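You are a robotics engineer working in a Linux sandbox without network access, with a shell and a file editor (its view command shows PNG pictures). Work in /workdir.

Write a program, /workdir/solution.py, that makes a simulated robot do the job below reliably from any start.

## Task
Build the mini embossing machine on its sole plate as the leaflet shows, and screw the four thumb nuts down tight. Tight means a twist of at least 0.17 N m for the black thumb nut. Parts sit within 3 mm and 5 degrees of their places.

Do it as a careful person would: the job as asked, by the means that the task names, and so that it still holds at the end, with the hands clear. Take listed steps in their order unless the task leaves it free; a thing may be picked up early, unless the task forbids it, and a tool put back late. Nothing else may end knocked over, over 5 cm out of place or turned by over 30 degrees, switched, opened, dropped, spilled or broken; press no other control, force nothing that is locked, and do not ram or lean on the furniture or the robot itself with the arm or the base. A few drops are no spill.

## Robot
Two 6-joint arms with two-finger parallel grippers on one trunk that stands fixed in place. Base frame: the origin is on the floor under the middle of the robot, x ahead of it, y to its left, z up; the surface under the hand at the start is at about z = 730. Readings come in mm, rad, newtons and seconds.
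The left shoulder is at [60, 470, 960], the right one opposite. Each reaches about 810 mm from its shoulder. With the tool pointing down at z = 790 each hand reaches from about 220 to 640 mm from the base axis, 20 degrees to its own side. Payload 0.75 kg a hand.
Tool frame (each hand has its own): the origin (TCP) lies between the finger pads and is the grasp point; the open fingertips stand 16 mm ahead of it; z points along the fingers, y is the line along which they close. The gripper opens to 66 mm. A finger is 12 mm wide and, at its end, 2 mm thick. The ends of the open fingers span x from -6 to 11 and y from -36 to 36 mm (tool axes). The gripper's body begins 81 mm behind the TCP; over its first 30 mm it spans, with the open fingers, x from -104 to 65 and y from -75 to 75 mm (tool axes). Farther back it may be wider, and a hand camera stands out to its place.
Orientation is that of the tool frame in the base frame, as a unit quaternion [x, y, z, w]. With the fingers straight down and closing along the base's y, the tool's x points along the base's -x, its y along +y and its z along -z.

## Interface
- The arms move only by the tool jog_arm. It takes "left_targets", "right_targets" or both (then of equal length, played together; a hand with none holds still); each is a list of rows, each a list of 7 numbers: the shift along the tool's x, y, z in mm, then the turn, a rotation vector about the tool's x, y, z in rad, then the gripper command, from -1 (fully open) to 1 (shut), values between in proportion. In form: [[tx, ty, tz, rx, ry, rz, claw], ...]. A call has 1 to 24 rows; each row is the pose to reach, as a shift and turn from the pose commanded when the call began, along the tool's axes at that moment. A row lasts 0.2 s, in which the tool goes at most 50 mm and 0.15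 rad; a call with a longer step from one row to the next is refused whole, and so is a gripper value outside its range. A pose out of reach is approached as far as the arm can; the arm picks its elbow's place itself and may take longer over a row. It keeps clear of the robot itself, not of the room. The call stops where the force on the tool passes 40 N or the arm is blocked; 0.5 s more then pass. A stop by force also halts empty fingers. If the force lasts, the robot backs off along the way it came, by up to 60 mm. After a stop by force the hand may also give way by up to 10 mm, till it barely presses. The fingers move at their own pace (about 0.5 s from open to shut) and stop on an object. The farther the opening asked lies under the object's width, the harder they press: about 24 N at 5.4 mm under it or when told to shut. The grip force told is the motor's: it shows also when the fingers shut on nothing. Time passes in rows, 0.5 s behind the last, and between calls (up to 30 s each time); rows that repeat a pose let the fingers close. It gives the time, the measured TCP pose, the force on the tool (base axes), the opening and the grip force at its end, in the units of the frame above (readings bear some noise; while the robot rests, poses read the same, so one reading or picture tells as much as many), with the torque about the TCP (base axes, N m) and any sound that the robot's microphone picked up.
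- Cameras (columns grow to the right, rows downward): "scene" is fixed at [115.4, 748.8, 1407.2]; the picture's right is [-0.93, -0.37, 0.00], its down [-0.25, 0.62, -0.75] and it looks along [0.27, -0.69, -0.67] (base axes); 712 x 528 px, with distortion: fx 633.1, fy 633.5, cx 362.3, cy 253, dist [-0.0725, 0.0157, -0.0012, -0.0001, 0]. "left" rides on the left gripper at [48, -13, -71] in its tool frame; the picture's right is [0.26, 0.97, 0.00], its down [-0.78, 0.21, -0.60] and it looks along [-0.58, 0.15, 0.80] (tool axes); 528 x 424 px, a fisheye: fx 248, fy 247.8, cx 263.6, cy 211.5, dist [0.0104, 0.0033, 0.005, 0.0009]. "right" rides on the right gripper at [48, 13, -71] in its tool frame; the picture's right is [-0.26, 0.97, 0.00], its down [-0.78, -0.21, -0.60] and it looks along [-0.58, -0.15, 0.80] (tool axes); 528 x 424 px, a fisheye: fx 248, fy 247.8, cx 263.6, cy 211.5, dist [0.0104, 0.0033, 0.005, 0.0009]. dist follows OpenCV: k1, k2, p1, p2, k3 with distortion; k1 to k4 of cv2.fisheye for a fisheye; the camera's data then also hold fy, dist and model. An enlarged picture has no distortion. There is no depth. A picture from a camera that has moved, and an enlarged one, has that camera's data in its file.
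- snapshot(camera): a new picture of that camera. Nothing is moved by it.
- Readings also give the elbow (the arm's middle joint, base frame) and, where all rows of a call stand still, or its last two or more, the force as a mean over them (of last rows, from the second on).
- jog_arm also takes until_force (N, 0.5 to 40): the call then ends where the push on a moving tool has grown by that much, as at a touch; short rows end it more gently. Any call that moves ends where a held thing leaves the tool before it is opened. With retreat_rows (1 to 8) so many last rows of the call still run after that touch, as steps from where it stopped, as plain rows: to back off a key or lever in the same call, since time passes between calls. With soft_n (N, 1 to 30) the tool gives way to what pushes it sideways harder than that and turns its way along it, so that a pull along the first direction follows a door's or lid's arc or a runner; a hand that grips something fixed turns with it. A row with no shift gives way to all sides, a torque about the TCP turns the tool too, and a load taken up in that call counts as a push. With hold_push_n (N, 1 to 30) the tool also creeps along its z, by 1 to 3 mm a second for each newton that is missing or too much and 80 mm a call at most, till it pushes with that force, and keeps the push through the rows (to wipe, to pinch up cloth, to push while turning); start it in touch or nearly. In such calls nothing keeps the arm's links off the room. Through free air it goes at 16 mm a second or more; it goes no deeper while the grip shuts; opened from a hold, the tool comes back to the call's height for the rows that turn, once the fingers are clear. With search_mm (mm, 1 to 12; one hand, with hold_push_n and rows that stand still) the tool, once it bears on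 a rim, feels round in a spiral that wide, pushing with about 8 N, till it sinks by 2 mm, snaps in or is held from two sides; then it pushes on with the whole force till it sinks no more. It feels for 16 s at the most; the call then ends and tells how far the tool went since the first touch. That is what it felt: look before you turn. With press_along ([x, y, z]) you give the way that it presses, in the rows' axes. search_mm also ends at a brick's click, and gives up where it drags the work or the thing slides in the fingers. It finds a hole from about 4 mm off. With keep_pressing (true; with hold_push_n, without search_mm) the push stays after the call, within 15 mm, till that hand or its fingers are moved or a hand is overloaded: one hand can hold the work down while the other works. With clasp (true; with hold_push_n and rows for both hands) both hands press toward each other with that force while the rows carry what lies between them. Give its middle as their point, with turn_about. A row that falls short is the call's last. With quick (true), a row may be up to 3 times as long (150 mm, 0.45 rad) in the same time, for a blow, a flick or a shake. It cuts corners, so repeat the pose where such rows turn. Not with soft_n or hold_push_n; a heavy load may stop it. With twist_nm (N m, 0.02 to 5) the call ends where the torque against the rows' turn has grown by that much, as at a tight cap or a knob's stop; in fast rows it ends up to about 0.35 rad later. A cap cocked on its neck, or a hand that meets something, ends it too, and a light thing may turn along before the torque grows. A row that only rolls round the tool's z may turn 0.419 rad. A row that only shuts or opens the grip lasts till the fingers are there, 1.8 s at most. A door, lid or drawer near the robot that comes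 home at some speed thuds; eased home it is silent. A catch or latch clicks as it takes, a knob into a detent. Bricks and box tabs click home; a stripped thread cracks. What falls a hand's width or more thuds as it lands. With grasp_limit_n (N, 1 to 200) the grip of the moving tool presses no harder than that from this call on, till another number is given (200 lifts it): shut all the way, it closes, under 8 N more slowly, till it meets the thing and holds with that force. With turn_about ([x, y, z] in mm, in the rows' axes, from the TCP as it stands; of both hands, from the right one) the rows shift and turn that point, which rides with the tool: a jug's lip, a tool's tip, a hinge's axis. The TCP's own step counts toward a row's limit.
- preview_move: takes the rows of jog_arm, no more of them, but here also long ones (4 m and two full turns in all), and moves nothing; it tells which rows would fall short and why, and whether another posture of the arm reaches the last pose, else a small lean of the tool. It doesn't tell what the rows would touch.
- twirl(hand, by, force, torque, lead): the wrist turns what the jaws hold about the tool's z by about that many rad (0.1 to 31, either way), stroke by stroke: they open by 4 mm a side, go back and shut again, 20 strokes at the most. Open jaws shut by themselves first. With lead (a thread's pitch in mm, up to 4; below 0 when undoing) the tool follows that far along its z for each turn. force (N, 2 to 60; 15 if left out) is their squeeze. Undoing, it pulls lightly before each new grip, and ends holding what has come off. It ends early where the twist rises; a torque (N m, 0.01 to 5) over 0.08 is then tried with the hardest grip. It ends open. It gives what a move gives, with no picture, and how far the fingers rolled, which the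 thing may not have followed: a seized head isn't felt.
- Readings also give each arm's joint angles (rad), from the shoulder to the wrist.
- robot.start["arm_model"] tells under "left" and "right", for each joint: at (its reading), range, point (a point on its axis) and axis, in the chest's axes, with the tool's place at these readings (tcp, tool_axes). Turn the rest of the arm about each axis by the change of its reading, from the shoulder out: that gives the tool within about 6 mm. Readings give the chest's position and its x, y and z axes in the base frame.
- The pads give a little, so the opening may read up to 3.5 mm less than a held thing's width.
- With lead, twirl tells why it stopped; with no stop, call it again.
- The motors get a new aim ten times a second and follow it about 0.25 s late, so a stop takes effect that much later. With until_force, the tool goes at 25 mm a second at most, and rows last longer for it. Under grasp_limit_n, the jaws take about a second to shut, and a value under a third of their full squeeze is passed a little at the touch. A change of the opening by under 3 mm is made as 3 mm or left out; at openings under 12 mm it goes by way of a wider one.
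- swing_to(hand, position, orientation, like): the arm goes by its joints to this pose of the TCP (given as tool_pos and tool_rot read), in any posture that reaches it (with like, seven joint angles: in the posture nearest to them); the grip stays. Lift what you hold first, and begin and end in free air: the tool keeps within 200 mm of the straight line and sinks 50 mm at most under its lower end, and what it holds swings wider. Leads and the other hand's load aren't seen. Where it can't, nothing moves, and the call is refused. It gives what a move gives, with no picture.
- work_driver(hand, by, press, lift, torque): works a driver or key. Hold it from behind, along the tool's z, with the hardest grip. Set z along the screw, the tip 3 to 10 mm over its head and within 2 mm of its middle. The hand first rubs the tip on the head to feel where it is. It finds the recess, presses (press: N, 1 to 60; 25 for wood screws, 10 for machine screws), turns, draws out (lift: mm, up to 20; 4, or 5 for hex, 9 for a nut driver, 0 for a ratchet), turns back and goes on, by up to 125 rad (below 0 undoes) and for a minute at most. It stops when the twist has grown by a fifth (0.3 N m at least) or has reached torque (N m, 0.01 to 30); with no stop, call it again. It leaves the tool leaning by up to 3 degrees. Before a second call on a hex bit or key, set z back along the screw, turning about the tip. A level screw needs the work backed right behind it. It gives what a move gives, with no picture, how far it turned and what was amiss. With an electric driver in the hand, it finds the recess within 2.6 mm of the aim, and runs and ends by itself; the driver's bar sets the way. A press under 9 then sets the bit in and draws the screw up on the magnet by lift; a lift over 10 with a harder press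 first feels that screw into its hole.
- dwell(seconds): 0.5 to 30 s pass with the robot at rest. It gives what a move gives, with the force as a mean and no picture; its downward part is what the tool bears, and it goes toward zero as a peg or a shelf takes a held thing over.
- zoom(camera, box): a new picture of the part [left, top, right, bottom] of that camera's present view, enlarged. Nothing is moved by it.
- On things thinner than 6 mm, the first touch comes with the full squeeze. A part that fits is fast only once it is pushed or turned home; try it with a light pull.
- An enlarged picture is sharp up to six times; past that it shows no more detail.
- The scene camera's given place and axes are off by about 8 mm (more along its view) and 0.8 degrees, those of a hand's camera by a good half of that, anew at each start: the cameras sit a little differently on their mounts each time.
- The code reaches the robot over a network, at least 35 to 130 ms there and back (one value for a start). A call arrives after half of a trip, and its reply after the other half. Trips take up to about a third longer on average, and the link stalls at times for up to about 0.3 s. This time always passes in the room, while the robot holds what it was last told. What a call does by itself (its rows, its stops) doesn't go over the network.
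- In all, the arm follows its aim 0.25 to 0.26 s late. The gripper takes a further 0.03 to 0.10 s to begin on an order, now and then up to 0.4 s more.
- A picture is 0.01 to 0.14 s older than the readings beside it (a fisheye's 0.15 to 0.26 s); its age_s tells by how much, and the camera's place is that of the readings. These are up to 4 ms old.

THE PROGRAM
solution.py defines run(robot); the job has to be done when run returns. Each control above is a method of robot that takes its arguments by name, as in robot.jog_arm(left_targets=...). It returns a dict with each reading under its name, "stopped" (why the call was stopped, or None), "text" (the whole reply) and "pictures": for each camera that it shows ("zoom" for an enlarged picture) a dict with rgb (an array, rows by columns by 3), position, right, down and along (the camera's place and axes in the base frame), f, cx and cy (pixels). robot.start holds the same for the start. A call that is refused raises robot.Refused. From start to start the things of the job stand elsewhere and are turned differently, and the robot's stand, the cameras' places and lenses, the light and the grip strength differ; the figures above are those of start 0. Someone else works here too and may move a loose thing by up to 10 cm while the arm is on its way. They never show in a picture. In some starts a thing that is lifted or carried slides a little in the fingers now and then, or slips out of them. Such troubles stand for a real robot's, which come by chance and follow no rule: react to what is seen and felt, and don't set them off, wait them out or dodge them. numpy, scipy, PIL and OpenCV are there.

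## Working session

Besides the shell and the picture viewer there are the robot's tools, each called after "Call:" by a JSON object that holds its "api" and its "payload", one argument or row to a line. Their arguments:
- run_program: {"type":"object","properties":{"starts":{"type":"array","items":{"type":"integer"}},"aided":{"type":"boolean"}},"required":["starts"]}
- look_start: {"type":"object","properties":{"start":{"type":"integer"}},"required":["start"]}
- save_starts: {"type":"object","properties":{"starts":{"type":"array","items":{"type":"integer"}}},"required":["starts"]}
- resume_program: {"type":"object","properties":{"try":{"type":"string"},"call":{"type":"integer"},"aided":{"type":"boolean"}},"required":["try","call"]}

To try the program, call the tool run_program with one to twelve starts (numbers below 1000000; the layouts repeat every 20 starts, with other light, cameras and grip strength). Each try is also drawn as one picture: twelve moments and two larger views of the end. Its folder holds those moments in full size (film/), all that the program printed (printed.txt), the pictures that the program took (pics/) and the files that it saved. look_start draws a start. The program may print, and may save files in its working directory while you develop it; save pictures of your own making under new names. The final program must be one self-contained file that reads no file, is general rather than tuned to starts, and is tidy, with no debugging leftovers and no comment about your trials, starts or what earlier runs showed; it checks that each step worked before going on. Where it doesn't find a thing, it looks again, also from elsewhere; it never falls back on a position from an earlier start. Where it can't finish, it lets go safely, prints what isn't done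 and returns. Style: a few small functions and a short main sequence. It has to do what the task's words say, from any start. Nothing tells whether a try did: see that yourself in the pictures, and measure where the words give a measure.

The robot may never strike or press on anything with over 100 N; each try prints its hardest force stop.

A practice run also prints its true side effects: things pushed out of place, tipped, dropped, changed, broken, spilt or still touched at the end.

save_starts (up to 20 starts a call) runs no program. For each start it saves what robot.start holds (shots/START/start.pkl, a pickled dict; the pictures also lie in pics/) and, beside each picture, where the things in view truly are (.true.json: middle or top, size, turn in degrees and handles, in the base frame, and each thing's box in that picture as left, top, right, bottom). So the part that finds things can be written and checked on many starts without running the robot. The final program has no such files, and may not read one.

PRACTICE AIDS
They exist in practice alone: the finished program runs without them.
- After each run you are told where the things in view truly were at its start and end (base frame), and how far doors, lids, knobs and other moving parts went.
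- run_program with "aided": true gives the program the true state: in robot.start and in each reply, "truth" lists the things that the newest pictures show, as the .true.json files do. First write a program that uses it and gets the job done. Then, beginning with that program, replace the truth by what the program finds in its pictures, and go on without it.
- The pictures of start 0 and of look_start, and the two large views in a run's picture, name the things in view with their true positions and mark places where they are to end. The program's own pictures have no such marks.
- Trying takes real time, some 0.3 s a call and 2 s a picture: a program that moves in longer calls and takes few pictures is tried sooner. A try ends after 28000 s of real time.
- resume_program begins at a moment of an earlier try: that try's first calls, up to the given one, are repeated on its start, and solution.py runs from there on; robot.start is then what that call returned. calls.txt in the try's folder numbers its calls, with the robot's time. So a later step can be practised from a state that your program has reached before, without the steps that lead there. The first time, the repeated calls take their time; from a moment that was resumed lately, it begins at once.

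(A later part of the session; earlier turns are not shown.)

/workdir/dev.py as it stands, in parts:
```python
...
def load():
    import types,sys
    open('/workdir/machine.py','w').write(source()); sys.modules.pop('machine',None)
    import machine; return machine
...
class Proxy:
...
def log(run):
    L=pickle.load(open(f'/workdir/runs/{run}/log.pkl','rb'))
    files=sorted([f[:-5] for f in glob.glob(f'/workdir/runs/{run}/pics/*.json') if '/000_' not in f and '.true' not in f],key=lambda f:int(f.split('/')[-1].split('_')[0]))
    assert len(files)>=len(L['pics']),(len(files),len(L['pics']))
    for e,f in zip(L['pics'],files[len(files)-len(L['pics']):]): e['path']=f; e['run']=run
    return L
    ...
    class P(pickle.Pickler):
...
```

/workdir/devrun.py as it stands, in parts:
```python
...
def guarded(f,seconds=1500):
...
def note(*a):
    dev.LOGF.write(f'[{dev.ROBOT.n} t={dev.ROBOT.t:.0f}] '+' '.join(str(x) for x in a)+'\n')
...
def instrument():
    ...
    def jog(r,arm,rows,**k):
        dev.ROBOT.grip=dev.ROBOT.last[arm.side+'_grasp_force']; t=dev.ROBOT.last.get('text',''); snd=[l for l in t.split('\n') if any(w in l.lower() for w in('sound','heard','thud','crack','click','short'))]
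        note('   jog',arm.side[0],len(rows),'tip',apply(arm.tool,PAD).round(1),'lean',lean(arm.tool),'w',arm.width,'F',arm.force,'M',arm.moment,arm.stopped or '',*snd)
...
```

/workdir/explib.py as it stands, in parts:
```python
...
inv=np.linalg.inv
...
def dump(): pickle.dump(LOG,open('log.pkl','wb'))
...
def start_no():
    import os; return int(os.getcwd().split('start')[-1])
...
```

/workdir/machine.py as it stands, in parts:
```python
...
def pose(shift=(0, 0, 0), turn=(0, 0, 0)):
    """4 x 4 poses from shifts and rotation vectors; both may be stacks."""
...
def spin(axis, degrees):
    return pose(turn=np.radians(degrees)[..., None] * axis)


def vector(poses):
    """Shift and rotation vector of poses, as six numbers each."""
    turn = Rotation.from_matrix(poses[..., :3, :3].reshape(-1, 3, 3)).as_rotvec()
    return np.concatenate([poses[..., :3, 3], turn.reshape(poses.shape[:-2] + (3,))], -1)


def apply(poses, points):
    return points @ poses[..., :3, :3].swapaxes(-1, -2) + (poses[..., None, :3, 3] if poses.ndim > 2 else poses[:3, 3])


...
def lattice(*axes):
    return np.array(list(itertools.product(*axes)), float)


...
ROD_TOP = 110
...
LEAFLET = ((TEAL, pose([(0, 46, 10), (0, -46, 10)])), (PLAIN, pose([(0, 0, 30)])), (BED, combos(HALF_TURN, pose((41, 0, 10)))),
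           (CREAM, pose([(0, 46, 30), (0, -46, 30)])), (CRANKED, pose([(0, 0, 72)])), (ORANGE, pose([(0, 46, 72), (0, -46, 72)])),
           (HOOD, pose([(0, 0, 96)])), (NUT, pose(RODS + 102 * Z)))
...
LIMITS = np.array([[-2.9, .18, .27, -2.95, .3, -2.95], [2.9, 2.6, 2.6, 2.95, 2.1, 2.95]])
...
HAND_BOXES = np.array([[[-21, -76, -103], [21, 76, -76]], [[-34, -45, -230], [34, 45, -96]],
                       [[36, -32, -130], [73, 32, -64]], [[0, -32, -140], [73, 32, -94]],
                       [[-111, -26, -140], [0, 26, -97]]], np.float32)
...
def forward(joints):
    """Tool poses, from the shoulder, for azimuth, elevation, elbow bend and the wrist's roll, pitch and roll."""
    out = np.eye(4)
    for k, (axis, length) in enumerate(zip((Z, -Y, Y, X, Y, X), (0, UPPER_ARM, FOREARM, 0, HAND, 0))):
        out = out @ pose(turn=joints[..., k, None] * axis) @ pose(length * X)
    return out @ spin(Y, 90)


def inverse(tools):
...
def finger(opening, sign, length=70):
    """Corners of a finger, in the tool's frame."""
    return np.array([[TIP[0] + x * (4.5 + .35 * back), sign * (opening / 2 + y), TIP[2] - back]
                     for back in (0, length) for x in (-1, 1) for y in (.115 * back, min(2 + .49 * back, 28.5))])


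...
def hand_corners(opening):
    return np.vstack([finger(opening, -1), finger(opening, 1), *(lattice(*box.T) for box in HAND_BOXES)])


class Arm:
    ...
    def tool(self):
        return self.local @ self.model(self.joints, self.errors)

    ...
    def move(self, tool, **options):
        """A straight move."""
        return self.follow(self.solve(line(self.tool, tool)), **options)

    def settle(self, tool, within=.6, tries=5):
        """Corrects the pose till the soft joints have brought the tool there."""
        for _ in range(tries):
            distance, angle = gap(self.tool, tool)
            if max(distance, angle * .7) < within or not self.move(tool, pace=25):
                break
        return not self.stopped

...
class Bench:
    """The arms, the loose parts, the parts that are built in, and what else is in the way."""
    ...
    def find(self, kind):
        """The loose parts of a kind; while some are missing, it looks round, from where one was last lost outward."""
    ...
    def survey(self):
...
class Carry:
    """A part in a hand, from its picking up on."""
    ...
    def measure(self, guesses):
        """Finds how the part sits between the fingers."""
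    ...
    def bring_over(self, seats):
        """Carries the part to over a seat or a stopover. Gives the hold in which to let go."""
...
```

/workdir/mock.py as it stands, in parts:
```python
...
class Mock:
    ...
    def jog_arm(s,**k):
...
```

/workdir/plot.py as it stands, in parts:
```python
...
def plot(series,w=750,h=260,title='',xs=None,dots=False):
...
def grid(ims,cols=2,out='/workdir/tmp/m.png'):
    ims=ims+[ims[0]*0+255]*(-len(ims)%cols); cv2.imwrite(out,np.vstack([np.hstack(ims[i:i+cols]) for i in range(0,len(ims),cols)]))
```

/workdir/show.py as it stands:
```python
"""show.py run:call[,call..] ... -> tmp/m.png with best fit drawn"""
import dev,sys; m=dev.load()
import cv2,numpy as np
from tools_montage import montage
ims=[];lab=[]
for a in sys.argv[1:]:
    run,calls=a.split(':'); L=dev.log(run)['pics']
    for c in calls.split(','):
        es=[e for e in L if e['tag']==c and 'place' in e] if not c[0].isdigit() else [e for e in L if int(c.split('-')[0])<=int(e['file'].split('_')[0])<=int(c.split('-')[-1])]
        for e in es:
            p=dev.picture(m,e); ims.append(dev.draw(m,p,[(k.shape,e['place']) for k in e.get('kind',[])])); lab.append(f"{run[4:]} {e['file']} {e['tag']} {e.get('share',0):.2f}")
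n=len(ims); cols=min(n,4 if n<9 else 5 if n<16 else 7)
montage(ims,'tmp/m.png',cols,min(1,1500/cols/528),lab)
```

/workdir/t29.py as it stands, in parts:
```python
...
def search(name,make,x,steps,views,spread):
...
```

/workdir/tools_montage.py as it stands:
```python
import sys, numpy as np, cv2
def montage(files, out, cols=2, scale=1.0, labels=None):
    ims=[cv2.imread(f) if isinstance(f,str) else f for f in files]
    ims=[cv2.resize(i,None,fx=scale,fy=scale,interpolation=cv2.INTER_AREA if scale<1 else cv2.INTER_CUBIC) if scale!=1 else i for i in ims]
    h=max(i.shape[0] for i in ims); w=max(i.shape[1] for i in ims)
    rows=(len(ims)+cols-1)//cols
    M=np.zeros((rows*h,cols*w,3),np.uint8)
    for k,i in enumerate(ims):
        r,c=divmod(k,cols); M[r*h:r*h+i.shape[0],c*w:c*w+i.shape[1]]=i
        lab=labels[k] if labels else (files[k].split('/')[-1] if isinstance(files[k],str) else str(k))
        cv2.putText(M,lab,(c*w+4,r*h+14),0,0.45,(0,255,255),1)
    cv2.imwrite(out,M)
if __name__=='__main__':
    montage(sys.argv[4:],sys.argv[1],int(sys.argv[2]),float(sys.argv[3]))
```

View /workdir/runs/022_start11/film.png

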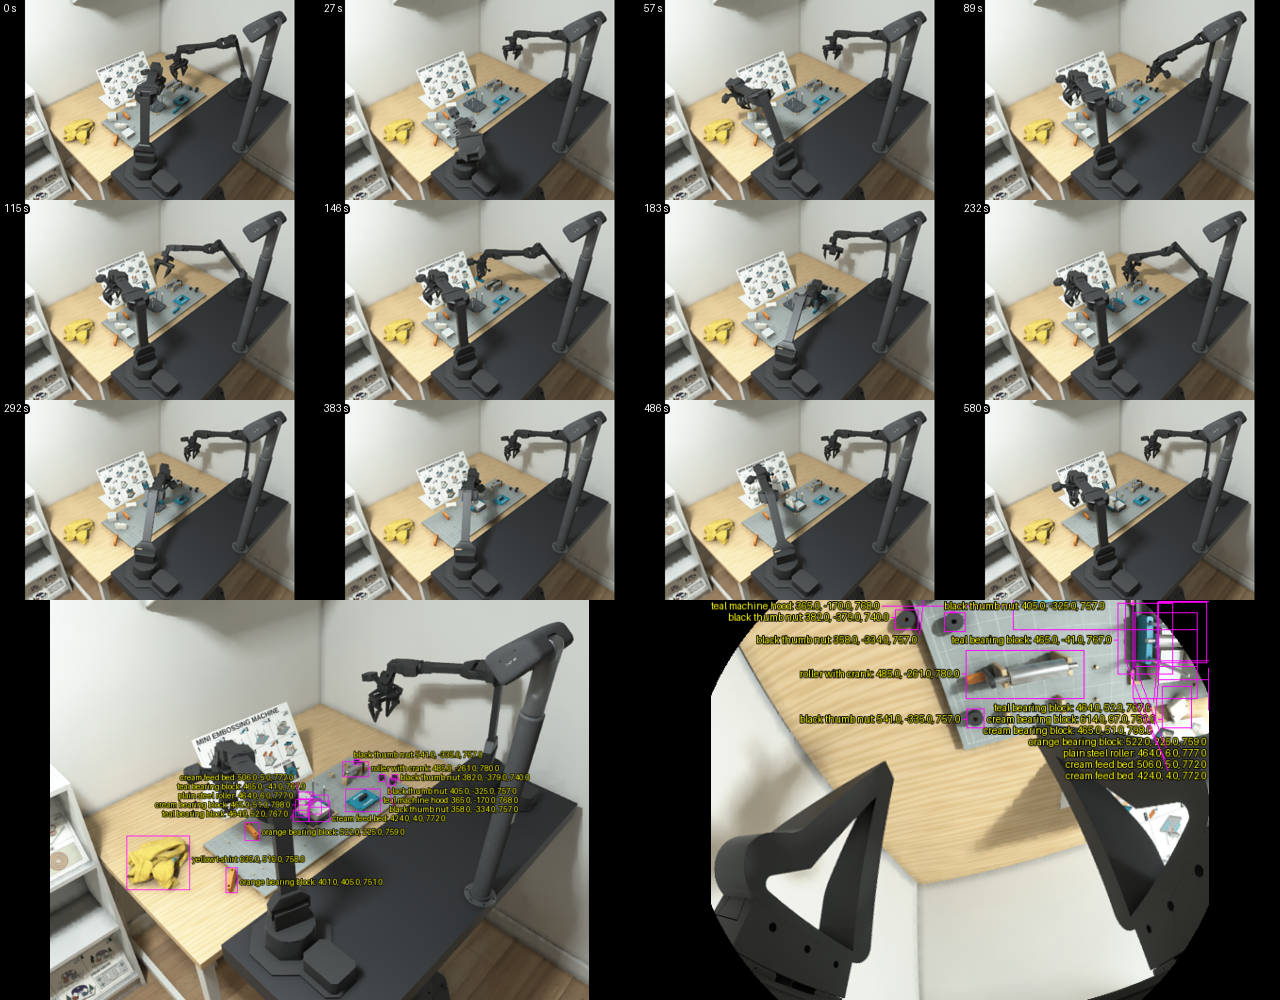

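```bash
cd /workdir && cp solution.py tmp/sol_full.py && cat > solution.py <<'E'
import sys; sys.path.insert(0,'/workdir')
from devrun import *
import pickle
def f(robot):
    rng=np.random.default_rng(1); out=[]
    sh=np.array([60,470,960.]); st=robot.start
    T0=pose(st['left_tool_pos'],Rotation.from_quat(st['left_tool_rot']).as_rotvec())
    robot.jog_arm(right_targets=[[0,-40*k,-10*k,0,0,0,-1] for k in range(1,6)])
    t0=time.time()
    while len(out)<900 and time.time()-t0<500:
        p=[rng.uniform(200,420),rng.uniform(-150,520),rng.uniform(740,900)]
        T=pose(p)@spin(Z,rng.uniform(0,360))@spin(Y,180+rng.uniform(0,90))@spin(Z,rng.uniform(0,360))
        q=inverse(pose(-sh)@T)
        if np.minimum(q-LIMITS[0],LIMITS[1]-q).min()<0 or (T[0,3]-200*T[0,2])>260 or apply(T,hand_corners(30))[:,2].min()<735: continue
        q0=inverse(pose(-sh)@T0); qm=q+[0,.5,0,0,0,0]
        path=np.vstack([np.linspace(q0,qm,9)[1:],np.linspace(qm,q,11)[1:]])
        rows=[[*map(float,v),-1.] for v in vector(inv(T0)@pose(sh)@forward(path))]
        try: r=robot.preview_move(left_targets=rows)['text']
        except robot.Refused as e: r='REF '+str(e)
        out.append((path,r))
    pickle.dump(out,open('prev.pkl','wb')); print(len(out)); [print(o[1][:400]) for o in out[:3]]
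run=guarded(f,700)
E
```

```text
(no output)
```

Call:
{"api": "run_program", "payload": {
  "starts": [0]
}}

```text
start 0: the program ran to its end; ended at 59 s after 901 calls; force stops 0; side effects: none; picture: runs/023_start0/film.png
truly, at the start (base frame, mm): teal bearing block middle [291.0, 74.0, 757.0], turned -5.0 degrees; teal bearing block middle [495.0, -109.0, 757.0], turned 16.0 degrees; cream bearing block middle [515.0, 108.0, 768.0], turned -50.0 degrees; cream bearing block middle [379.0, 214.0, 768.0], turned 155.0 degrees; orange bearing block middle [530.0, 201.0, 759.0], turned -26.0 degrees; orange bearing block middle [409.0, 311.0, 759.0], turned -7.0 degrees; plain steel roller middle [506.0, -245.0, 769.0], turned -90.0 degrees; roller with crank middle [435.0, -261.0, 780.0], turned -90.0 degrees; cream feed bed middle [537.0, 308.0, 762.0], turned -135.0 degrees; cream feed bed middle [372.0, 404.0, 754.0], turned 86.0 degrees; teal machine hood middle [315.0, -170.0, 768.0], turned -90.0 degrees; black thumb nut middle [342.0, -401.0, 740.0], turned 149.0 degrees; black thumb nut middle [410.0, -397.0, 740.0], turned 100.0 degrees; black thumb nut middle [394.0, -214.0, 757.0], turned -91.0 degrees; black thumb nut middle [338.0, -349.0, 757.0], turned 78.0 degrees; sole plate middle [415.0, 5.0, 802.0], turned -90.0 degrees
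truly, at the end (base frame, mm): teal bearing block middle [291.0, 74.0, 757.0], turned -5.0 degrees; teal bearing block middle [495.0, -109.0, 757.0], turned 16.0 degrees; cream bearing block middle [515.0, 108.0, 768.0], turned -50.0 degrees; cream bearing block middle [379.0, 214.0, 768.0], turned 155.0 degrees; orange bearing block middle [530.0, 201.0, 759.0], turned -26.0 degrees; orange bearing block middle [409.0, 311.0, 759.0], turned -7.0 degrees; plain steel roller middle [506.0, -245.0, 769.0], turned -90.0 degrees; roller with crank middle [435.0, -261.0, 780.0], turned -90.0 degrees; cream feed bed middle [537.0, 308.0, 762.0], turned -135.0 degrees; cream feed bed middle [372.0, 404.0, 754.0], turned 86.0 degrees; teal machine hood middle [315.0, -170.0, 768.0], turned -90.0 degrees; black thumb nut middle [342.0, -401.0, 740.0], turned 149.0 degrees; black thumb nut middle [410.0, -397.0, 740.0], turned 100.0 degrees; black thumb nut middle [394.0, -214.0, 757.0], turned -91.0 degrees; black thumb nut middle [338.0, -349.0, 757.0], turned 78.0 degrees; sole plate middle [415.0, 5.0, 802.0], turned -90.0 degrees
900
every row is in reach
every row is in reach
every row is in reach
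real 125 cpu 4
```

```bash
cd /workdir && export OPENBLAS_NUM_THREADS=1; cat > t41.py <<'E'
import dev,re,pickle,numpy as np,collections; m=dev.load(); from machine import *
out=pickle.load(open('runs/023_start0/prev.pkl','rb'))
print(collections.Counter(re.sub(r'[\d.]+','#',r)[:90] for _,r in out).most_common(8))
print([r for _,r in out if 'body' in r][:2])
sh=np.array([60,470,960.])
good=[];bad=[]
for path,r in out:
    if r.startswith('every'): good+=list(path[9::2])+[path[-1]]
    g=re.match(r'.*?row (\d+)[^;]*?body',r)
    if g and int(g.group(1))>8 : bad.append(path[int(g.group(1))-1]); good+=list(path[8:int(g.group(1))-1])
good,bad=np.array(good),np.array(bad); pickle.dump((good,bad),open('tmp/body.pkl','wb')); print(len(good),len(bad))
import plot
def feats(q):
    T=pose(sh)@forward(q); w=T[:,:3,3]-200*T[:,:3,2]; C=apply(T,hand_corners(66)); return T,w,C
T,w,C=feats(bad)
for k in range(min(25,len(bad))): print(T[k,:3,3].round(),w[k].round(),'minx',C[k,C[k,:,0].argmin()].round(),'minz',C[k,C[k,:,2].argmin()].round(),bad[k])
E
python3 t41.py; cat plot.py
```

```text
[('every row is in reach', 462), ('left hand would fall short: row #, #, #, #, #, #, #, #, #, #, #, # (row #: joint # at its ', 80), ("left hand would fall short: row # (row #: the arm would meet the robot's body; short by # ", 72), ('left hand would fall short: row #, #, #, #, #, #, #, #, #, #, # (row #: joint # at its end', 68), ("left hand would fall short: row #, # (row #: the arm would meet the robot's body; short by", 51), ("left hand would fall short: row #, #, # (row #: the arm would meet the robot's body; short", 34), ('left hand would fall short: row #, #, #, #, #, #, #, #, #, #, #, #, # (row #: joint # at i', 31), ('left hand would fall short: row # (row #: the arm is stretched; short by #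 mm and # rad; a', 17)]
["left hand would fall short: row 18 (row 18: the arm would meet the robot's body; short by 4.0 mm and 0.017 rad; no clear posture reaches the last pose from here; it does with the tool turned by [-0.192, -0.035, -0.157] rad about the base axes)", "left hand would fall short: row 17, 18 (row 17: the arm would meet the robot's body; short by 16.0 mm and 0.035 rad; no clear posture reaches the last pose from here)"]
4225 190
[244. 512. 861.] [137. 643. 968.] minx [ 79. 624. 989.] minz [260. 527. 829.] [ 1.15  1.27  2.51 -0.96  1.18  2.07]
[228.  -7. 854.] [ 84. 119. 912.] minx [ 26.  95. 922.] minz [176.  61. 798.] [-1.5   0.79  1.89  2.18  0.97 -2.11]
[222. 491. 832.] [238. 349. 972.] minx [153. 449. 906.] minz [247. 487. 802.] [-0.6   1.24  2.41  0.66  1.09 -2.16]
[234. 192. 763.] [217. 110. 944.] minx [114. 106. 867.] minz [251. 169. 737.] [-1.16  0.81  1.73  0.29  1.04  1.26]
[211. -49. 822.] [ 84. -64. 976.] minx [ 24. -43. 967.] minz [205. -19. 800.] [-1.53  0.51  0.98  0.74  1.26  0.79]
[240. 168. 817.] [137.  76. 962.] minx [ 75.  87. 966.] minz [266. 145. 799.] [-1.38  0.84  1.69  0.67  1.25  0.81]
[311. 367. 879.] [127. 300. 919.] minx [ 86. 340. 946.] minz [234. 317. 819.] [-1.19  1.01  2.51  1.58  1.37  1.1 ]
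[205. -54. 842.] [  98.  -59. 1011.] minx [  35.  -61. 1006.] minz [188. -35. 813.] [-1.5   0.59  1.    0.61  1.22  0.44]
[221.  51. 803.] [216. -47. 977.] minx [136. -86. 883.] minz [250.  41. 779.] [-1.28  0.5   0.94  0.17  1.62  0.83]
[230. 134. 826.] [ 82. 197. 944.] minx [ 23. 173. 934.] minz [155. 200. 804.] [-1.49  1.02  2.2   1.74  0.81 -2.67]
[303. 273. 866.] [152. 185. 964.] minx [ 98. 218. 971.] minz [168. 229. 818.] [-1.26  1.05  2.11  1.13  1.23  1.03]
[251. 240. 851.] [100. 305. 964.] minx [ 42. 309. 937.] minz [249. 250. 814.] [-1.34  1.28  2.57  2.02  0.82 -0.97]
[230. 153. 844.] [ 73. 126. 965.] minx [ 19. 104. 940.] minz [230. 130. 813.] [-1.53  0.97  1.93  1.07  1.12 -1.77]
[201. 193. 856.] [211.  14. 945.] minx [131. 147. 915.] minz [262.  64. 810.] [-1.25  0.62  1.31  0.26  1.96 -0.5 ]
[210.   5. 829.] [ 154.   34. 1019.] minx [  93.   47. 1031.] minz [187.  23. 803.] [-1.36  0.86  1.47  0.35  0.78 -2.35]
[295. 178. 849.] [118. 209. 938.] minx [ 65. 189. 908.] minz [294. 180. 811.] [-1.35  1.01  2.23  1.77  1.01 -1.07]
[215. 267. 816.] [ 210.  340. 1002.] minx [136. 322. 902.] minz [181. 266. 798.] [-0.71  1.41  2.46 -0.83  0.36  1.6 ]
[238. -95. 854.] [122.  57. 915.] minx [ 65.  64. 887.] minz [185. -14. 802.] [-1.42  0.69  1.61  2.38  0.73 -1.3 ]
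[219.  91. 824.] [113.  91. 994.] minx [ 54. 116. 993.] minz [197.  91. 792.] [-1.43  0.96  1.77  0.78  0.85 -0.61]
[247. 184. 807.] [134.  79. 933.] minx [ 83.  47. 910.] minz [247. 170. 770.] [-1.38  0.77  1.7   0.75  1.3  -1.47]
[229. 202. 834.] [ 97. 263. 971.] minx [ 51. 303. 953.] minz [237. 228. 807.] [-1.39  1.24  2.43  1.79  0.65 -0.1 ]
[232. -62. 783.] [212. -50. 982.] minx [144. -45. 877.] minz [205. -43. 763.] [-1.29  0.5   0.93  0.09  1.06  0.65]
[257. 352. 859.] [ 85. 263. 911.] minx [ 36. 300. 928.] minz [171. 343. 805.] [-1.45  0.95  2.42  1.19  1.35 -2.23]
[246. 506. 875.] [157. 684. 899.] minx [ 99. 692. 873.] minz [235. 582. 807.] [ 1.14  0.88  2.32 -0.88  1.53  2.93]
[213. 397. 831.] [ 213.  412. 1030.] minx [134. 410. 906.] minz [182. 414. 814.] [-0.36  1.64  2.54 -0.12  0.65  1.65]
import numpy as np,cv2
def plot(series,w=750,h=260,title='',xs=None,dots=False):
    im=np.full((h,w,3),255,np.uint8); al=np.concatenate(series); lo,hi=al.min(),al.max(); hi+=1e-9
    xs=xs or [np.arange(len(s)) for s in series]; ax=np.concatenate(xs); x0,x1=ax.min(),ax.max()+1e-9
    P=lambda x,y:(int(40+(x-x0)/(x1-x0)*(w-50)),int(h-15-(y-lo)/(hi-lo)*(h-35)))
    st=10**np.floor(np.log10((hi-lo)/2)); st*=1 if (hi-lo)/st<9 else 2 if (hi-lo)/st<16 else 5
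    for y in np.arange(np.ceil(lo/st)*st,hi,st): cv2.line(im,P(x0,y),P(x1,y),(225,)*3 if abs(y)>1e-9 else (150,)*3); cv2.putText(im,f'{y:g}',(2,P(x0,y)[1]+4),0,.35,(0,0,0))
    for s,x,c in zip(series,xs,[(200,0,0),(0,0,220),(0,150,0),(0,140,220),(150,0,150),(0,0,0)]*9):
        p=[P(a,b) for a,b in zip(x,s)]
        if not dots: cv2.polylines(im,[np.array(p)],False,c,1,cv2.LINE_AA)
        for a in p: cv2.circle(im,a,2 if len(p)<500 else 1,c,-1)
    cv2.putText(im,f'{title}  x {x0:.3g}..{x1:.3g}',(45,12),0,.45,(0,0,0)); return im
def grid(ims,cols=2,out='/workdir/tmp/m.png'):
    ims=ims+[ims[0]*0+255]*(-len(ims)%cols); cv2.imwrite(out,np.vstack([np.hstack(ims[i:i+cols]) for i in range(0,len(ims),cols)]))
```

```bash
cd /workdir && export OPENBLAS_NUM_THREADS=1; cat > t42.py <<'E'
import dev,re,pickle,numpy as np,collections; m=dev.load(); from machine import *
good,bad=pickle.load(open('tmp/body.pkl','rb')); sh=np.array([60,470,960.])
pts=np.vstack([lattice(*[np.linspace(a,b,4) for a,b in box.T]) for box in HAND_BOXES]+[finger(66,1),finger(66,-1)])
G,B=(apply(pose(sh)@forward(q),pts) for q in (good,bad))
print('good: min x per z band'); 
for z in range(740,1060,15):
    k=(G[...,2]>z)&(G[...,2]<=z+15); ins=k&(G[...,1]<380)
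    print(z,np.sort(np.where(ins,G[...,0],999).min(1))[:4].round(),np.sort(np.where(k&~ins,G[...,0],999).min(1))[:3].round())
res=[]
for x0 in range(120,300,5):
  for z0 in range(760,1000,5):
    f=lambda P:((P[...,0]<x0)&(P[...,2]<z0)).any(1)
    res.append((f(B).mean()-5*f(G).mean(),x0,z0,f(B).mean(),f(G).mean()))
print(np.array(sorted(res)[-5:]))
E
python3 t42.py
```

```text
good: min x per z band
740 [182. 182. 196. 196.] [195. 195. 200.]
755 [174. 174. 177. 177.] [177. 177. 187.]
770 [168. 168. 170. 170.] [160. 160. 185.]
785 [138. 148. 150. 150.] [144. 175. 176.]
800 [ 89. 124. 126. 126.] [139. 141. 141.]
815 [ 64.  80.  99. 108.] [134. 140. 146.]
830 [ 9. 36. 65. 66.] [131. 132. 136.]
845 [ 3. 30. 53. 58.] [124. 129. 132.]
860 [-4.  8. 18. 24.] [116. 118. 127.]
875 [-10.  -4.   4.   8.] [101. 112. 117.]
890 [-17. -10.  -7.  -4.] [102. 110. 117.]
905 [-45.  -4.  -4.  -4.] [103. 104. 104.]
920 [-45. -40. -17. -11.] [104. 104. 105.]
935 [-40. -35.  -9.  -7.] [105. 105. 106.]
950 [-36. -30. -17. -11.] [ 99. 106. 106.]
965 [-26. -26. -17. -10.] [ 99. 100. 103.]
980 [-21. -17. -11. -10.] [88. 89. 98.]
995 [-17. -16. -12. -11.] [78. 78. 87.]
1010 [-11. -10.  -9.  -7.] [74. 76. 77.]
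1025 [-17. -10. -10. -10.] [71. 73. 79.]
1040 [-17.  -7.  -4.  -2.] [68. 70. 73.]
1055 [-10.  -9.  -6.  -4.] [69. 83. 85.]
[[  0.49 185.   830.     0.79   0.06]
 [  0.49 175.   830.     0.7    0.04]
 [  0.49 185.   825.     0.74   0.05]
 [  0.5  180.   830.     0.76   0.05]
 [  0.52 180.   825.     0.71   0.04]]
```

```bash
cd /workdir && export OPENBLAS_NUM_THREADS=1; cat > t43.py <<'E'
import dev,re,pickle,numpy as np,collections; m=dev.load(); from machine import *
import plot
out=pickle.load(open('runs/023_start0/prev.pkl','rb')); sh=np.array([60,470,960.])
good=[];bad=[];edge=[]
for path,r in out:
    if r.startswith('every'): good+=list(path[[11,14,17]])
    g=re.search(r"\(row (\d+): the arm would meet the robot's body; short by ([\d.]+) mm",r)
    if g and int(g.group(1))>9:
        k=int(g.group(1))-1; a,b=forward(path[k-1:k+1]); s=1-float(g.group(2))/norm(a[:3,3]-b[:3,3])
        if s>0: edge.append(path[k-1]+s*(path[k]-path[k-1]))
edge=np.array(edge); good=np.array(good); print(len(edge)); pickle.dump((good,edge),open('tmp/body.pkl','wb'))
E,G=pose(sh)@forward(edge),pose(sh)@forward(good)
ims=[]
for name,c in dict(tcp=(0,0,0),mid=(0,0,-90),wrist=(0,0,-200),dummy=(-90,0,-120),cam=(55,0,-90)).items():
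    e,g=apply(E,np.array([c]))[:,0],apply(G,np.array([c]))[:,0]
    ims+=[plot.plot([g[:,2],e[:,2]],w=500,h=250,xs=[g[:,0],e[:,0]],dots=True,title=name+' z over x'),plot.plot([g[:,2],e[:,2]],w=500,h=250,xs=[g[:,1],e[:,1]],dots=True,title='z over y'),plot.plot([g[:,0],e[:,0]],w=500,h=250,xs=[g[:,1],e[:,1]],dots=True,title='x over y')]
plot.grid(ims,3)
E
python3 t43.py
```

```text
161
```

View /workdir/tmp/m.png

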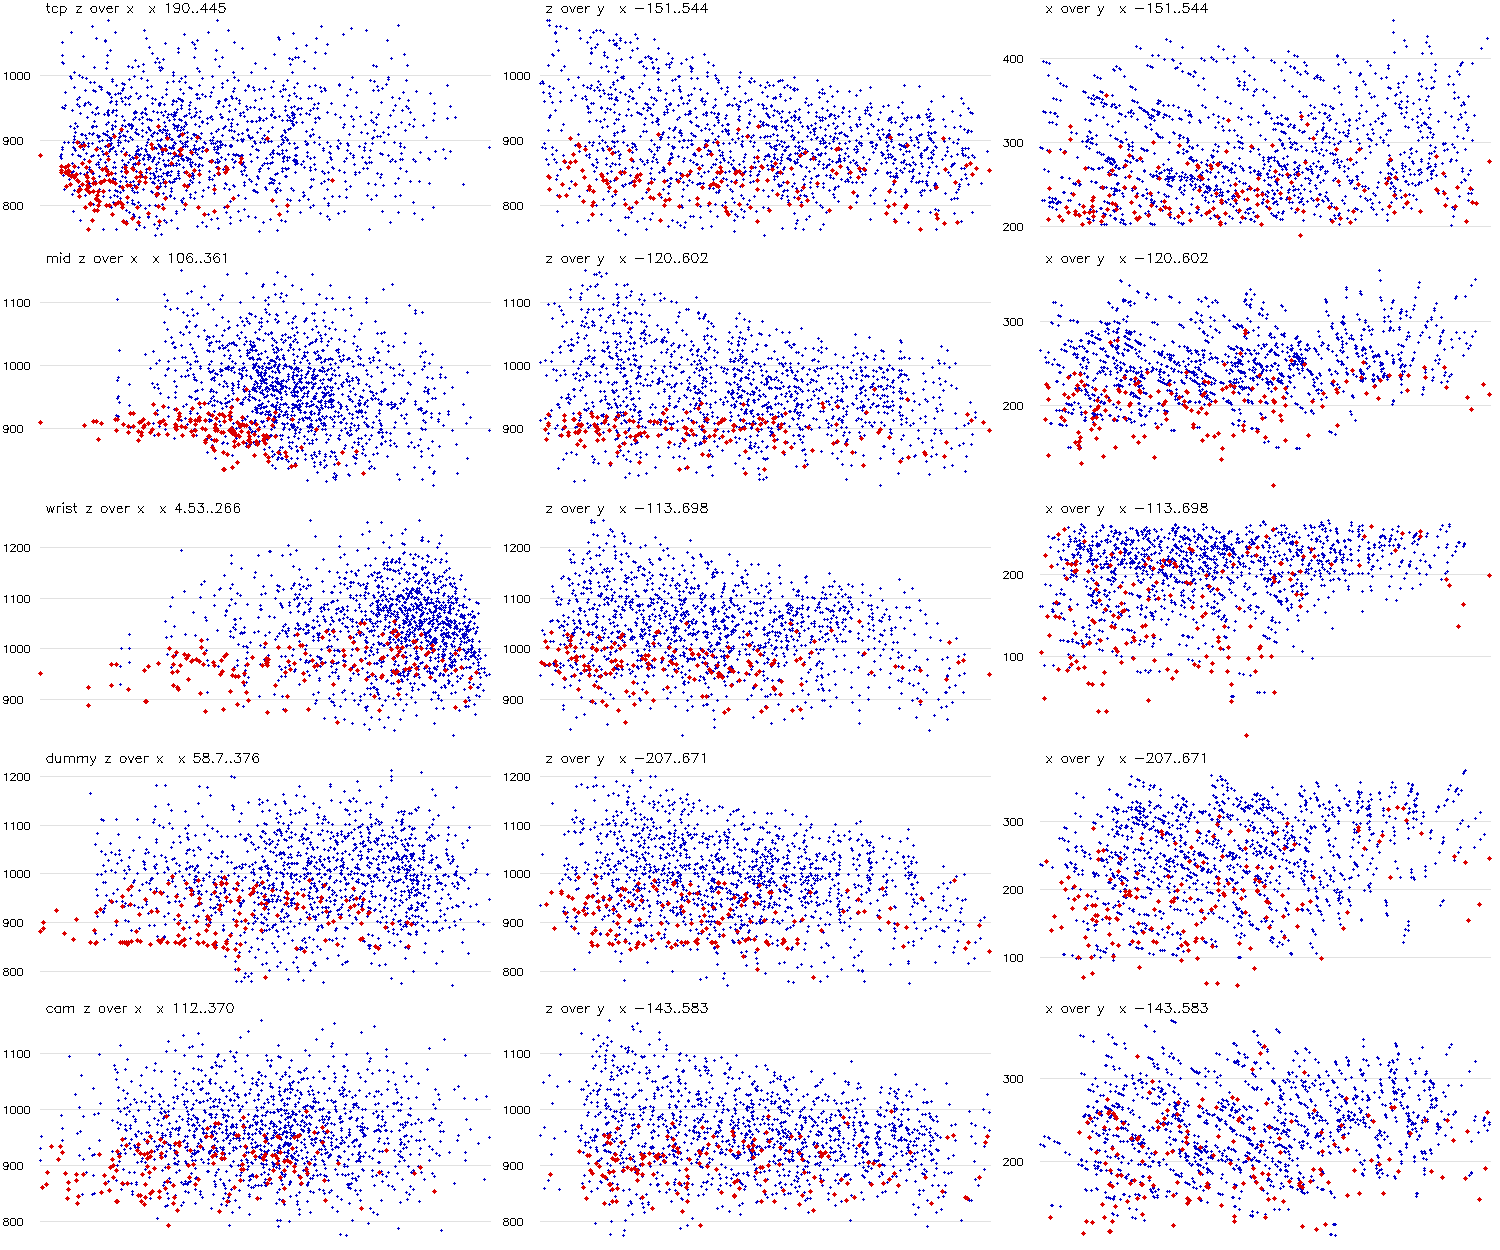

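```bash
cd /workdir && export OPENBLAS_NUM_THREADS=1; cat > t44.py <<'E'
import dev,re,pickle,numpy as np,collections; m=dev.load(); from machine import *
good,edge=pickle.load(open('tmp/body.pkl','rb')); sh=np.array([60,470,960.])
pts=hand_corners(66)
E,G=apply(pose(sh)@forward(edge),pts),apply(pose(sh)@forward(good),pts)
def dist(P,x0,z0): return np.hypot((P[...,0]-x0).clip(0),(P[...,2]-z0).clip(0)).min(1)
r=least_squares(lambda p:dist(E,p[0],p[1])-p[2],[120,780,40],loss='cauchy',f_scale=3); print(r.x,np.percentile(r.fun,[1,5,25,50,75,95,99]),np.percentile(dist(G,*r.x[:2])-r.x[2],[0,.5,1,2,5]))
# spheres
def sph(T,p):
    c=apply(T,p[2:].reshape(-1,4)[:,:3]); return (np.hypot((c[...,0]-p[0]).clip(0),(c[...,2]-p[1]).clip(0))-p[2:].reshape(-1,4)[:,3]).min(1)
TE,TG=pose(sh)@forward(edge),pose(sh)@forward(good)
p0=np.r_[110,780,-90,0,-120,70, 0,50,-90,70, 0,-50,-90,70, 0,0,-30,60,55,0,-90,60]
r=least_squares(lambda p:np.r_[sph(TE,p),sph(TG,p).clip(max=0),(p-p0)*.02],p0,loss='cauchy',f_scale=3); print(r.x[:2],r.x[2:].reshape(-1,4),np.percentile(sph(TE,r.x),[1,5,25,50,75,95,99]),np.percentile(sph(TG,r.x),[0,.5,1,2,5]))
k=np.argsort(-abs(sph(TE,r.x)))[:8]; print(np.c_[TE[k,:3,3],edge[k],sph(TE,r.x)[k]])
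for q,s in (([-1.04,1.26,2.34,2.52,0.36,0.37],1),([ 1.35,0.59,1.48,-1.22,0.96,2.22],-1),([ 1.34,0.56,1.05,-0.81,1.41,-1.03],-1)):
    T=(pose(sh*[1,s,1])@forward(np.array(q)))[None]; print(sph(T,r.x))
E
python3 t44.py
```

```text
[229.68 906.23  -0.  ] [0. 0. 0. 0. 0. 0. 0.] [0. 0. 0. 0. 0.]
[161.65 816.65] [[ -86.91   -0.6  -115.21   42.8 ]
 [  -6.48   34.52  -56.74   50.65]
 [  -1.49  -30.77  -71.61   60.31]
 [   0.56   -2.37   -8.3    56.46]
 [  42.44  -17.78  -89.27   34.65]] [-10.62  -5.12  -1.29   0.8    3.14  12.24  41.06] [-11.53  -5.49  -3.34   0.65   8.71]
[[262.2  472.8  902.56  -0.81   1.65   2.53   0.95   1.15   1.32  63.09]
 [355.81 -47.42 838.07  -1.3    0.48   1.43   2.16   1.1   -1.5   45.83]
 [245.31 514.47 864.38   1.15   1.29   2.51  -0.96   1.18   2.07  37.88]
 [228.33 415.94 891.4   -1.29   1.37   2.49   0.86   1.33   0.97  25.45]
 [228.4  517.59 848.17   0.88   1.45   2.45  -0.63   1.01  -0.58  21.24]
 [224.8  474.57 855.56  -0.04   1.8    2.55   0.09   0.76   2.07  20.57]
 [238.78 473.16 772.75   0.33   1.27   2.54  -0.72   0.44   1.19  15.83]
 [204.7  -73.62 829.51  -1.46   0.76   1.47   1.11   0.49  -2.22 -13.7 ]]
[8.87]
[20.86]
[6.06]
```

```bash
cd /workdir && export OPENBLAS_NUM_THREADS=1; cat > t44.py <<'E'
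import dev,re,pickle,numpy as np,collections; m=dev.load(); from machine import *
good,edge=pickle.load(open('tmp/body.pkl','rb')); sh=np.array([60,470,960.])
edge=edge[edge[:,2]<2.4]; good=good[good[:,2]<2.4]
TE,TG=pose(sh)@forward(edge),pose(sh)@forward(good)
TR=np.array([(pose(sh*[1,s,1])@forward(np.array(q))) for q,s in (([-1.04,1.26,2.34,2.52,0.36,0.37],1),([ 1.35,0.59,1.48,-1.22,0.96,2.22],-1),([ 1.34,0.56,1.05,-0.81,1.41,-1.03],-1))])
def d(T,pts,x0,z0):
    P=apply(T,pts); a,b=P[...,0]-x0,P[...,2]-z0
    return (np.hypot(a.clip(0),b.clip(0))+np.maximum(a,b).clip(max=0)).min(1)
for name,pts in dict(corners=hand_corners(66),three=np.array([[-55,0,-105],[0,15,-60],[0,-15,-60],[0,0,0.]]),two=np.array([[-50,0,-105],[0,0,-60],[0,0,0.]])).items():
  res=[]
  for x0 in range(100,200,5):
    for z0 in range(740,850,5):
        e=d(TE,pts,x0,z0); t=np.percentile(e,96); res.append(((d(TG,pts,x0,z0)<t+12).mean(),x0,z0,t,*np.percentile(e,[5,50]),*d(TR,pts,x0,z0)))
  print(name,np.array(sorted(res)[:3]))
E
python3 t44.py
```

```text
corners [[  0.14 100.   755.   106.99  67.2   94.34  99.56  74.33 101.84]
 [  0.14 100.   760.   103.82  62.45  89.65  95.56  71.34  98.24]
 [  0.14 105.   760.   100.32  60.79  87.9   92.59  67.31  94.77]]
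three [[  0.16 105.   785.   142.69  98.78 120.88 135.73 163.22 138.96]
 [  0.16 100.   780.   149.46 105.51 127.53 142.8  168.96 146.01]
 [  0.16 110.   790.   136.12  92.11 114.61 128.66 157.59 131.9 ]]
two [[  0.17 140.   820.   101.71  59.88  80.31  90.63 126.47  94.25]
 [  0.17 150.   825.    90.69  50.37  70.23  80.15 116.47  83.4 ]
 [  0.17 130.   815.   112.77  66.56  90.55 101.25 136.47 105.17]]
```

```bash
cd /workdir && export OPENBLAS_NUM_THREADS=1; cat > t45.py <<'E'
import dev,re,pickle,numpy as np; m=dev.load(); from machine import *
L=pickle.load(open(f'runs/022_start7/log.pkl','rb'))['ctrl']
txt={int(re.match(r'\[(\d+)',l).group(1)):l for l in open('runs/022_start7/log.txt') if ' jog ' in l}
for c in L:
    if not c[2]: print(c[0],c[1],'pace',c[3],'from',c[5][:3],'to',c[7][:3],'at',c[8][:3],re.search(r'jog . (\d+)',txt[c[0]]).group(1),txt[c[0]].split('stopped')[1][:10],re.search(r'F \[.*?\]',txt[c[0]]).group(0))
print(txt[492][100:])
E
python3 t45.py; grep -h "stopped" runs/022_start{1,6,18}/log.txt | grep -vc torque;  awk -F'[][ ]' '$2>=309 && $2<=322' runs/022_start11/log.txt | cut -c1-200; python3 show.py 022_start11:312-313,324-326
```

```text
492 left pace 20 from [-0.35  0.25  0.36] to [-0.35  0.19  0.34] at [-0.35  0.24  0.34] 3  in row 4  F [24.1 -8.2 -1.3]
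494 left pace 12 from [-0.35  0.25  0.35] to [-0.34  0.24  0.18] at [-0.34  0.29  0.21] 6  in row 6  F [27.3 -9.4  0. ]
515 left pace 20 from [-0.35  0.26  0.37] to [-0.35  0.19  0.33] at [-0.35  0.24  0.34] 3  in row 4  F [-4.   0.2 -0.2]
517 left pace 12 from [-0.35  0.24  0.34] to [-0.33  0.23  0.16] at [-0.33  0.3   0.2 ] 6  in row 6  F [14.3 -4.4  2.4]
538 left pace 20 from [-0.35  0.26  0.39] to [-0.35  0.19  0.33] at [-0.35  0.24  0.34] 3  in row 4  F [14.  -5.   2.8]
540 left pace 12 from [-0.35  0.24  0.35] to [-0.34  0.24  0.19] at [-0.34  0.3   0.2 ] 6  in row 6  F [-16.1   5.2  -2.1]
551 left pace 20 from [-0.34  0.28  0.4 ] to [-0.35  0.18  0.33] at [-0.35  0.24  0.33] 3  in row 4  F [15.9 -5.4  2.1]
553 left pace 12 from [-0.35  0.24  0.34] to [-0.34  0.23  0.15] at [-0.33  0.3   0.21] 6  in row 6  F [13.9 -4.8  1.3]
565 left pace 30 from [-0.34  0.32  0.33] to [-0.35  0.24  0.35] at [-0.34  0.25  0.32] 3  in row 3  F [17.2 -6.6  0.6]
570 left pace 20 from [-0.35  0.26  0.35] to [-0.35  0.19  0.33] at [-0.35  0.24  0.35] 3  in row 4  F [12.6 -4.7 -0.5]
572 left pace 12 from [-0.35  0.24  0.36] to [-0.34  0.25  0.22] at [-0.33  0.31  0.19] 6  in row 6  F [ 8.7 -3.4  0.9]
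582 left pace 20 from [-0.35  0.27  0.39] to [-0.35  0.2   0.35] at [-0.35  0.24  0.35] 3  in row 4  F [16.2 -5.6  1.9]
584 left pace 12 from [-0.35  0.24  0.35] to [-0.34  0.25  0.21] at [-0.34  0.29  0.21] 6  in row 6  F [20.8 -6.6  1.4]
595 left pace 30 from [-0.35  0.34  0.35] to [-0.35  0.24  0.36] at [-0.35  0.25  0.33] 4  in row 4  F [-2.3  1.   0.8]
600 left pace 20 from [-0.35  0.25  0.35] to [-0.35  0.19  0.33] at [-0.35  0.25  0.35] 3  in row 4  F [-23.4   8.3  -0.3]
602 left pace 12 from [-0.35  0.25  0.35] to [-0.34  0.24  0.18] at [-0.33  0.29  0.22] 6  in row 6  F [27.7 -8.5  0.8]
617 left pace 20 from [-0.36  0.25  0.33] to [-0.35  0.19  0.34] at [-0.35  0.25  0.33] 3  in row 4  F [15.3 -5.3  0.3]
619 left pace 12 from [-0.35  0.25  0.34] to [-0.34  0.24  0.16] at [-0.34  0.32  0.21] 6  in row 6  F [-5.6  2.3  0.8]
7] stopped in row 4 (left hand): the force on the tool passed its limit at 40 N (the readings are from after the stop); the commanded pose is now the measured one

0
[309 t=394]  inspect [-0.1 -0.1  0.8  0.4  0.3 -0.1] share 0.72
[309 t=394] [checkpoint : call 309, t=394]
[309 t=394] PICK cream bearing block [120. 119.   5.] share 0.93 tilt 90 ('left', 'lean', 12, 'w', 42.0, 'open', 52.0, 'cost', 20.4, 'stop')
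[310 t=405]    jog l 9 tip [126.6 135.6 146.8] lean 12 w 66.1 F [-23.4  13.9  -3.5] M [-0.1  -0.37  0.03] 
[311 t=406]    jog l 4 tip [125.4 135.   58.5] lean 12 w 66.1 F [ 4.3 -1.9  4. ] M [0.14 0.36 0.02] 
[313 t=406]  confirm [ 0.5  2.9  2.9  0.   0.2 -0.2] share 0.87
[314 t=409]    jog l 2 tip [125.9 132.4  37. ] lean 12 w 51.9 F [-18.7  10.9   3.3] M [ 0.25  0.25 -0.09] 
[315 t=410]    jog l 2 tip [128.8 132.5  38.8] lean 12 w 51.9 F [-22.4  12.5   1.4] M [-0.11 -0.38  0.02] 
[316 t=411]    jog l 5 tip [130.2 131.5  13.3] lean 12 w 51.9 F [-19.4  11.    3.6] M [ 0.21  0.25 -0.04] 
[317 t=412]    jog l 2 tip [131.8 131.4  13.7] lean 12 w 51.9 F [-22.8  12.    2.6] M [-0.21 -0.31  0.  ] 
[318 t=414]    jog l 1 tip [134.9 131.8  16.9] lean 12 w 0.0 F [ 4.3 -2.1  2.2] M [ 0.07  0.16 -0.01] 
[319 t=415]    jog l 1 tip [133.  132.8  14.3] lean 12 w 51.6 F [-20.5  11.7   3.1] M [-0.15 -0.32  0.  ] 
[320 t=418]    jog l 10 tip [123.2 138.5  98.9] lean 12 w 51.6 F [-1.3  0.1 -6.5] M [-0.13 -0.3  -0.02] 
[321 t=419]    jog l 1 tip [123.2 138.3  99.9] lean 12 w 65.5 F [ 7.9 -4.6 -4.6] M [-0.08 -0.04  0.04] 
[321 t=419] SAY Trying again: the fingers missed the cream bearing block.
[321 t=419] [checkpoint : call 321, t=419]
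[321 t=419] scan [120. 119.] cream bearing block
[322 t=424]    jog l 22 tip [114.7 125.3 168.4] lean 20 w 65.5 F [ 24.8 -13.    1.9] M [ 0.23  0.25 -0.11] 
```

View /workdir/tmp/m.png

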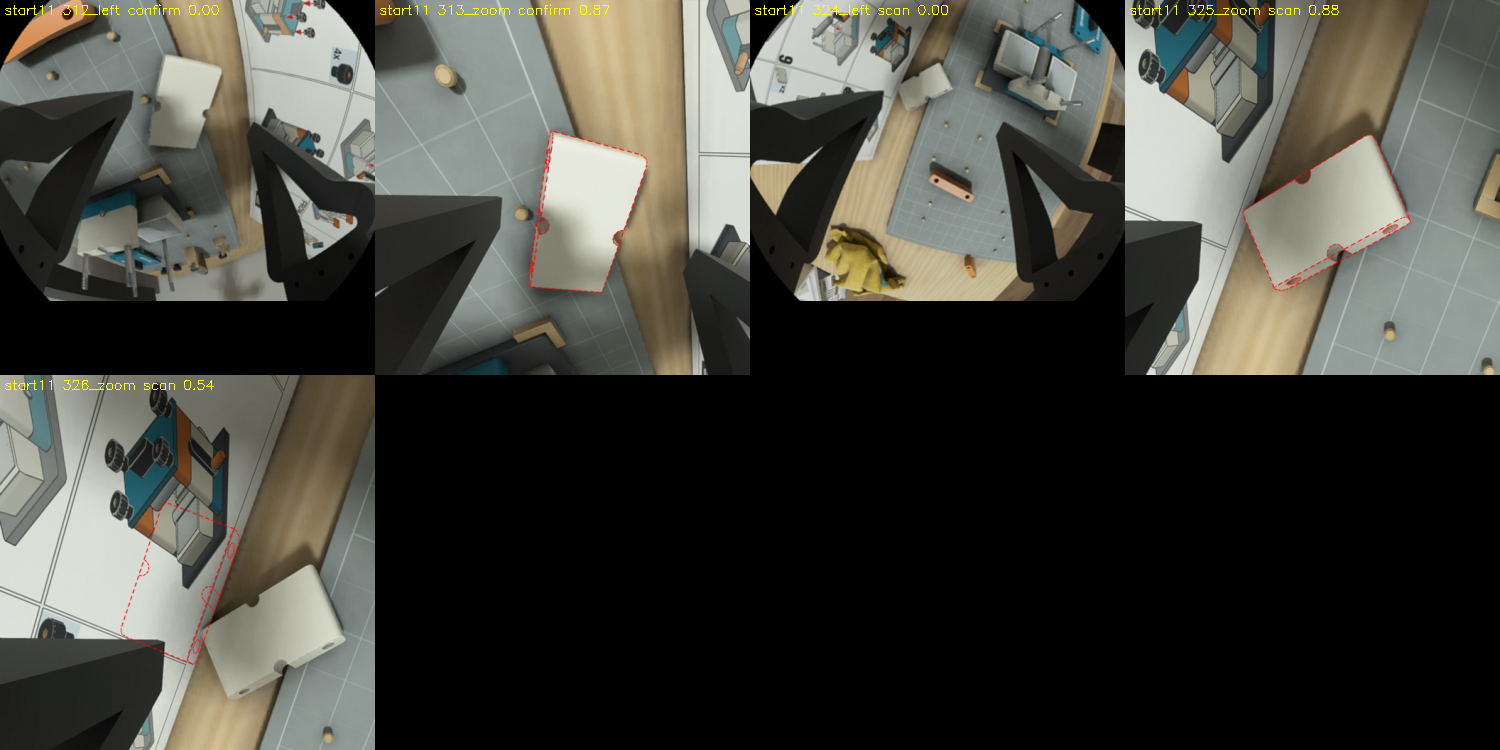

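```bash
cd /workdir && export OPENBLAS_NUM_THREADS=1
cat > t46.py <<'E'
import pickle,re,glob,collections,numpy as np
C=collections.Counter()
for d in sorted(glob.glob('runs/022_*')):
    L=pickle.load(open(d+'/log.pkl','rb'))['ctrl']; wig={c[0] for c in L if c[3]==3}; kind=None; w=False
    for l in open(d+'/log.txt'):
        n=int(re.match(r'\[(\d+)',l).group(1)) if l.startswith('[') else -1
        if 'PICK' in l: kind=l.split('PICK ')[1].split(' [')[0]
        if 'PUT' in l: seat='seat' in l; w=False
        if n in wig: w=True
        if ' lower ' in l and seat: C[kind[:12],'wiggle' if w else 'direct','True' in l]+=1; seat=False
for k in sorted(C): print(k,C[k])
E
python3 t46.py
cat > solution.py <<'E'
import sys; sys.path.insert(0,'/workdir')
from devrun import *
def f(robot):
    instrument(); b=Bench(robot); b.survey(); rng=np.random.default_rng(start_no())
    kind,seats=LEAFLET[0]; c=Carry(b,max(b.find(kind),key=lambda p:abs(p.middle[1])),seats); arm=c.arm
    for k in range(12):
        hold=c.bring_over(seats); a=rng.uniform(0,6.28); off=np.array([np.cos(a),np.sin(a),0])*(1.5,2.5,3.5)[k%3]
        mouth=pose((ROD_TOP+4-hold.place[2,3])*Z+off)@hold.tool
        arm.move(pose(3*Z)@mouth,pace=15); arm.settle(mouth,within=.7); e0=arm.tool[:3,3]-mouth[:3,3]+off
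        arm.move(pose(-8*Z)@mouth,pace=4); e1=arm.tool[:3,3]-mouth[:3,3]+off; t0=robot.t; txt=''
        if e1[2]>-6.5:
            arm.jog(np.zeros((2,6)),hold_push_n=4,search_mm=5,press_along=[float(v) for v in -arm.tool[2,:3]])
            txt=' | '.join(l for l in robot.last['text'].split('\n') if not re.match(r'(time_s|left_|right_|chest)',l))[:330]
        e2=arm.tool[:3,3]-mouth[:3,3]+off
        note('TRY',k,'mouth',e0.round(1),'touch',e1.round(1),'end',e2.round(1),round(robot.t-t0),txt)
        arm.play=arm.play*0; arm.move(pose(10*Z)@mouth,pace=10); c.measure([c.held])
import re
run=guarded(f,1500)
E
```

```text
('cream bearin', 'direct', True) 6
('cream bearin', 'wiggle', False) 2
('cream bearin', 'wiggle', True) 2
('feed bed', 'direct', True) 6
('feed bed', 'wiggle', False) 5
('feed bed', 'wiggle', True) 4
('hood', 'direct', True) 2
('hood', 'wiggle', True) 1
('orange beari', 'direct', True) 5
('orange beari', 'wiggle', False) 2
('orange beari', 'wiggle', True) 1
('plain roller', 'direct', True) 9
('plain roller', 'wiggle', False) 2
('plain roller', 'wiggle', True) 1
('roller with ', 'direct', True) 3
('teal bearing', 'direct', True) 22
('teal bearing', 'wiggle', False) 25
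('teal bearing', 'wiggle', True) 3
('thumb nut', 'direct', True) 11
```

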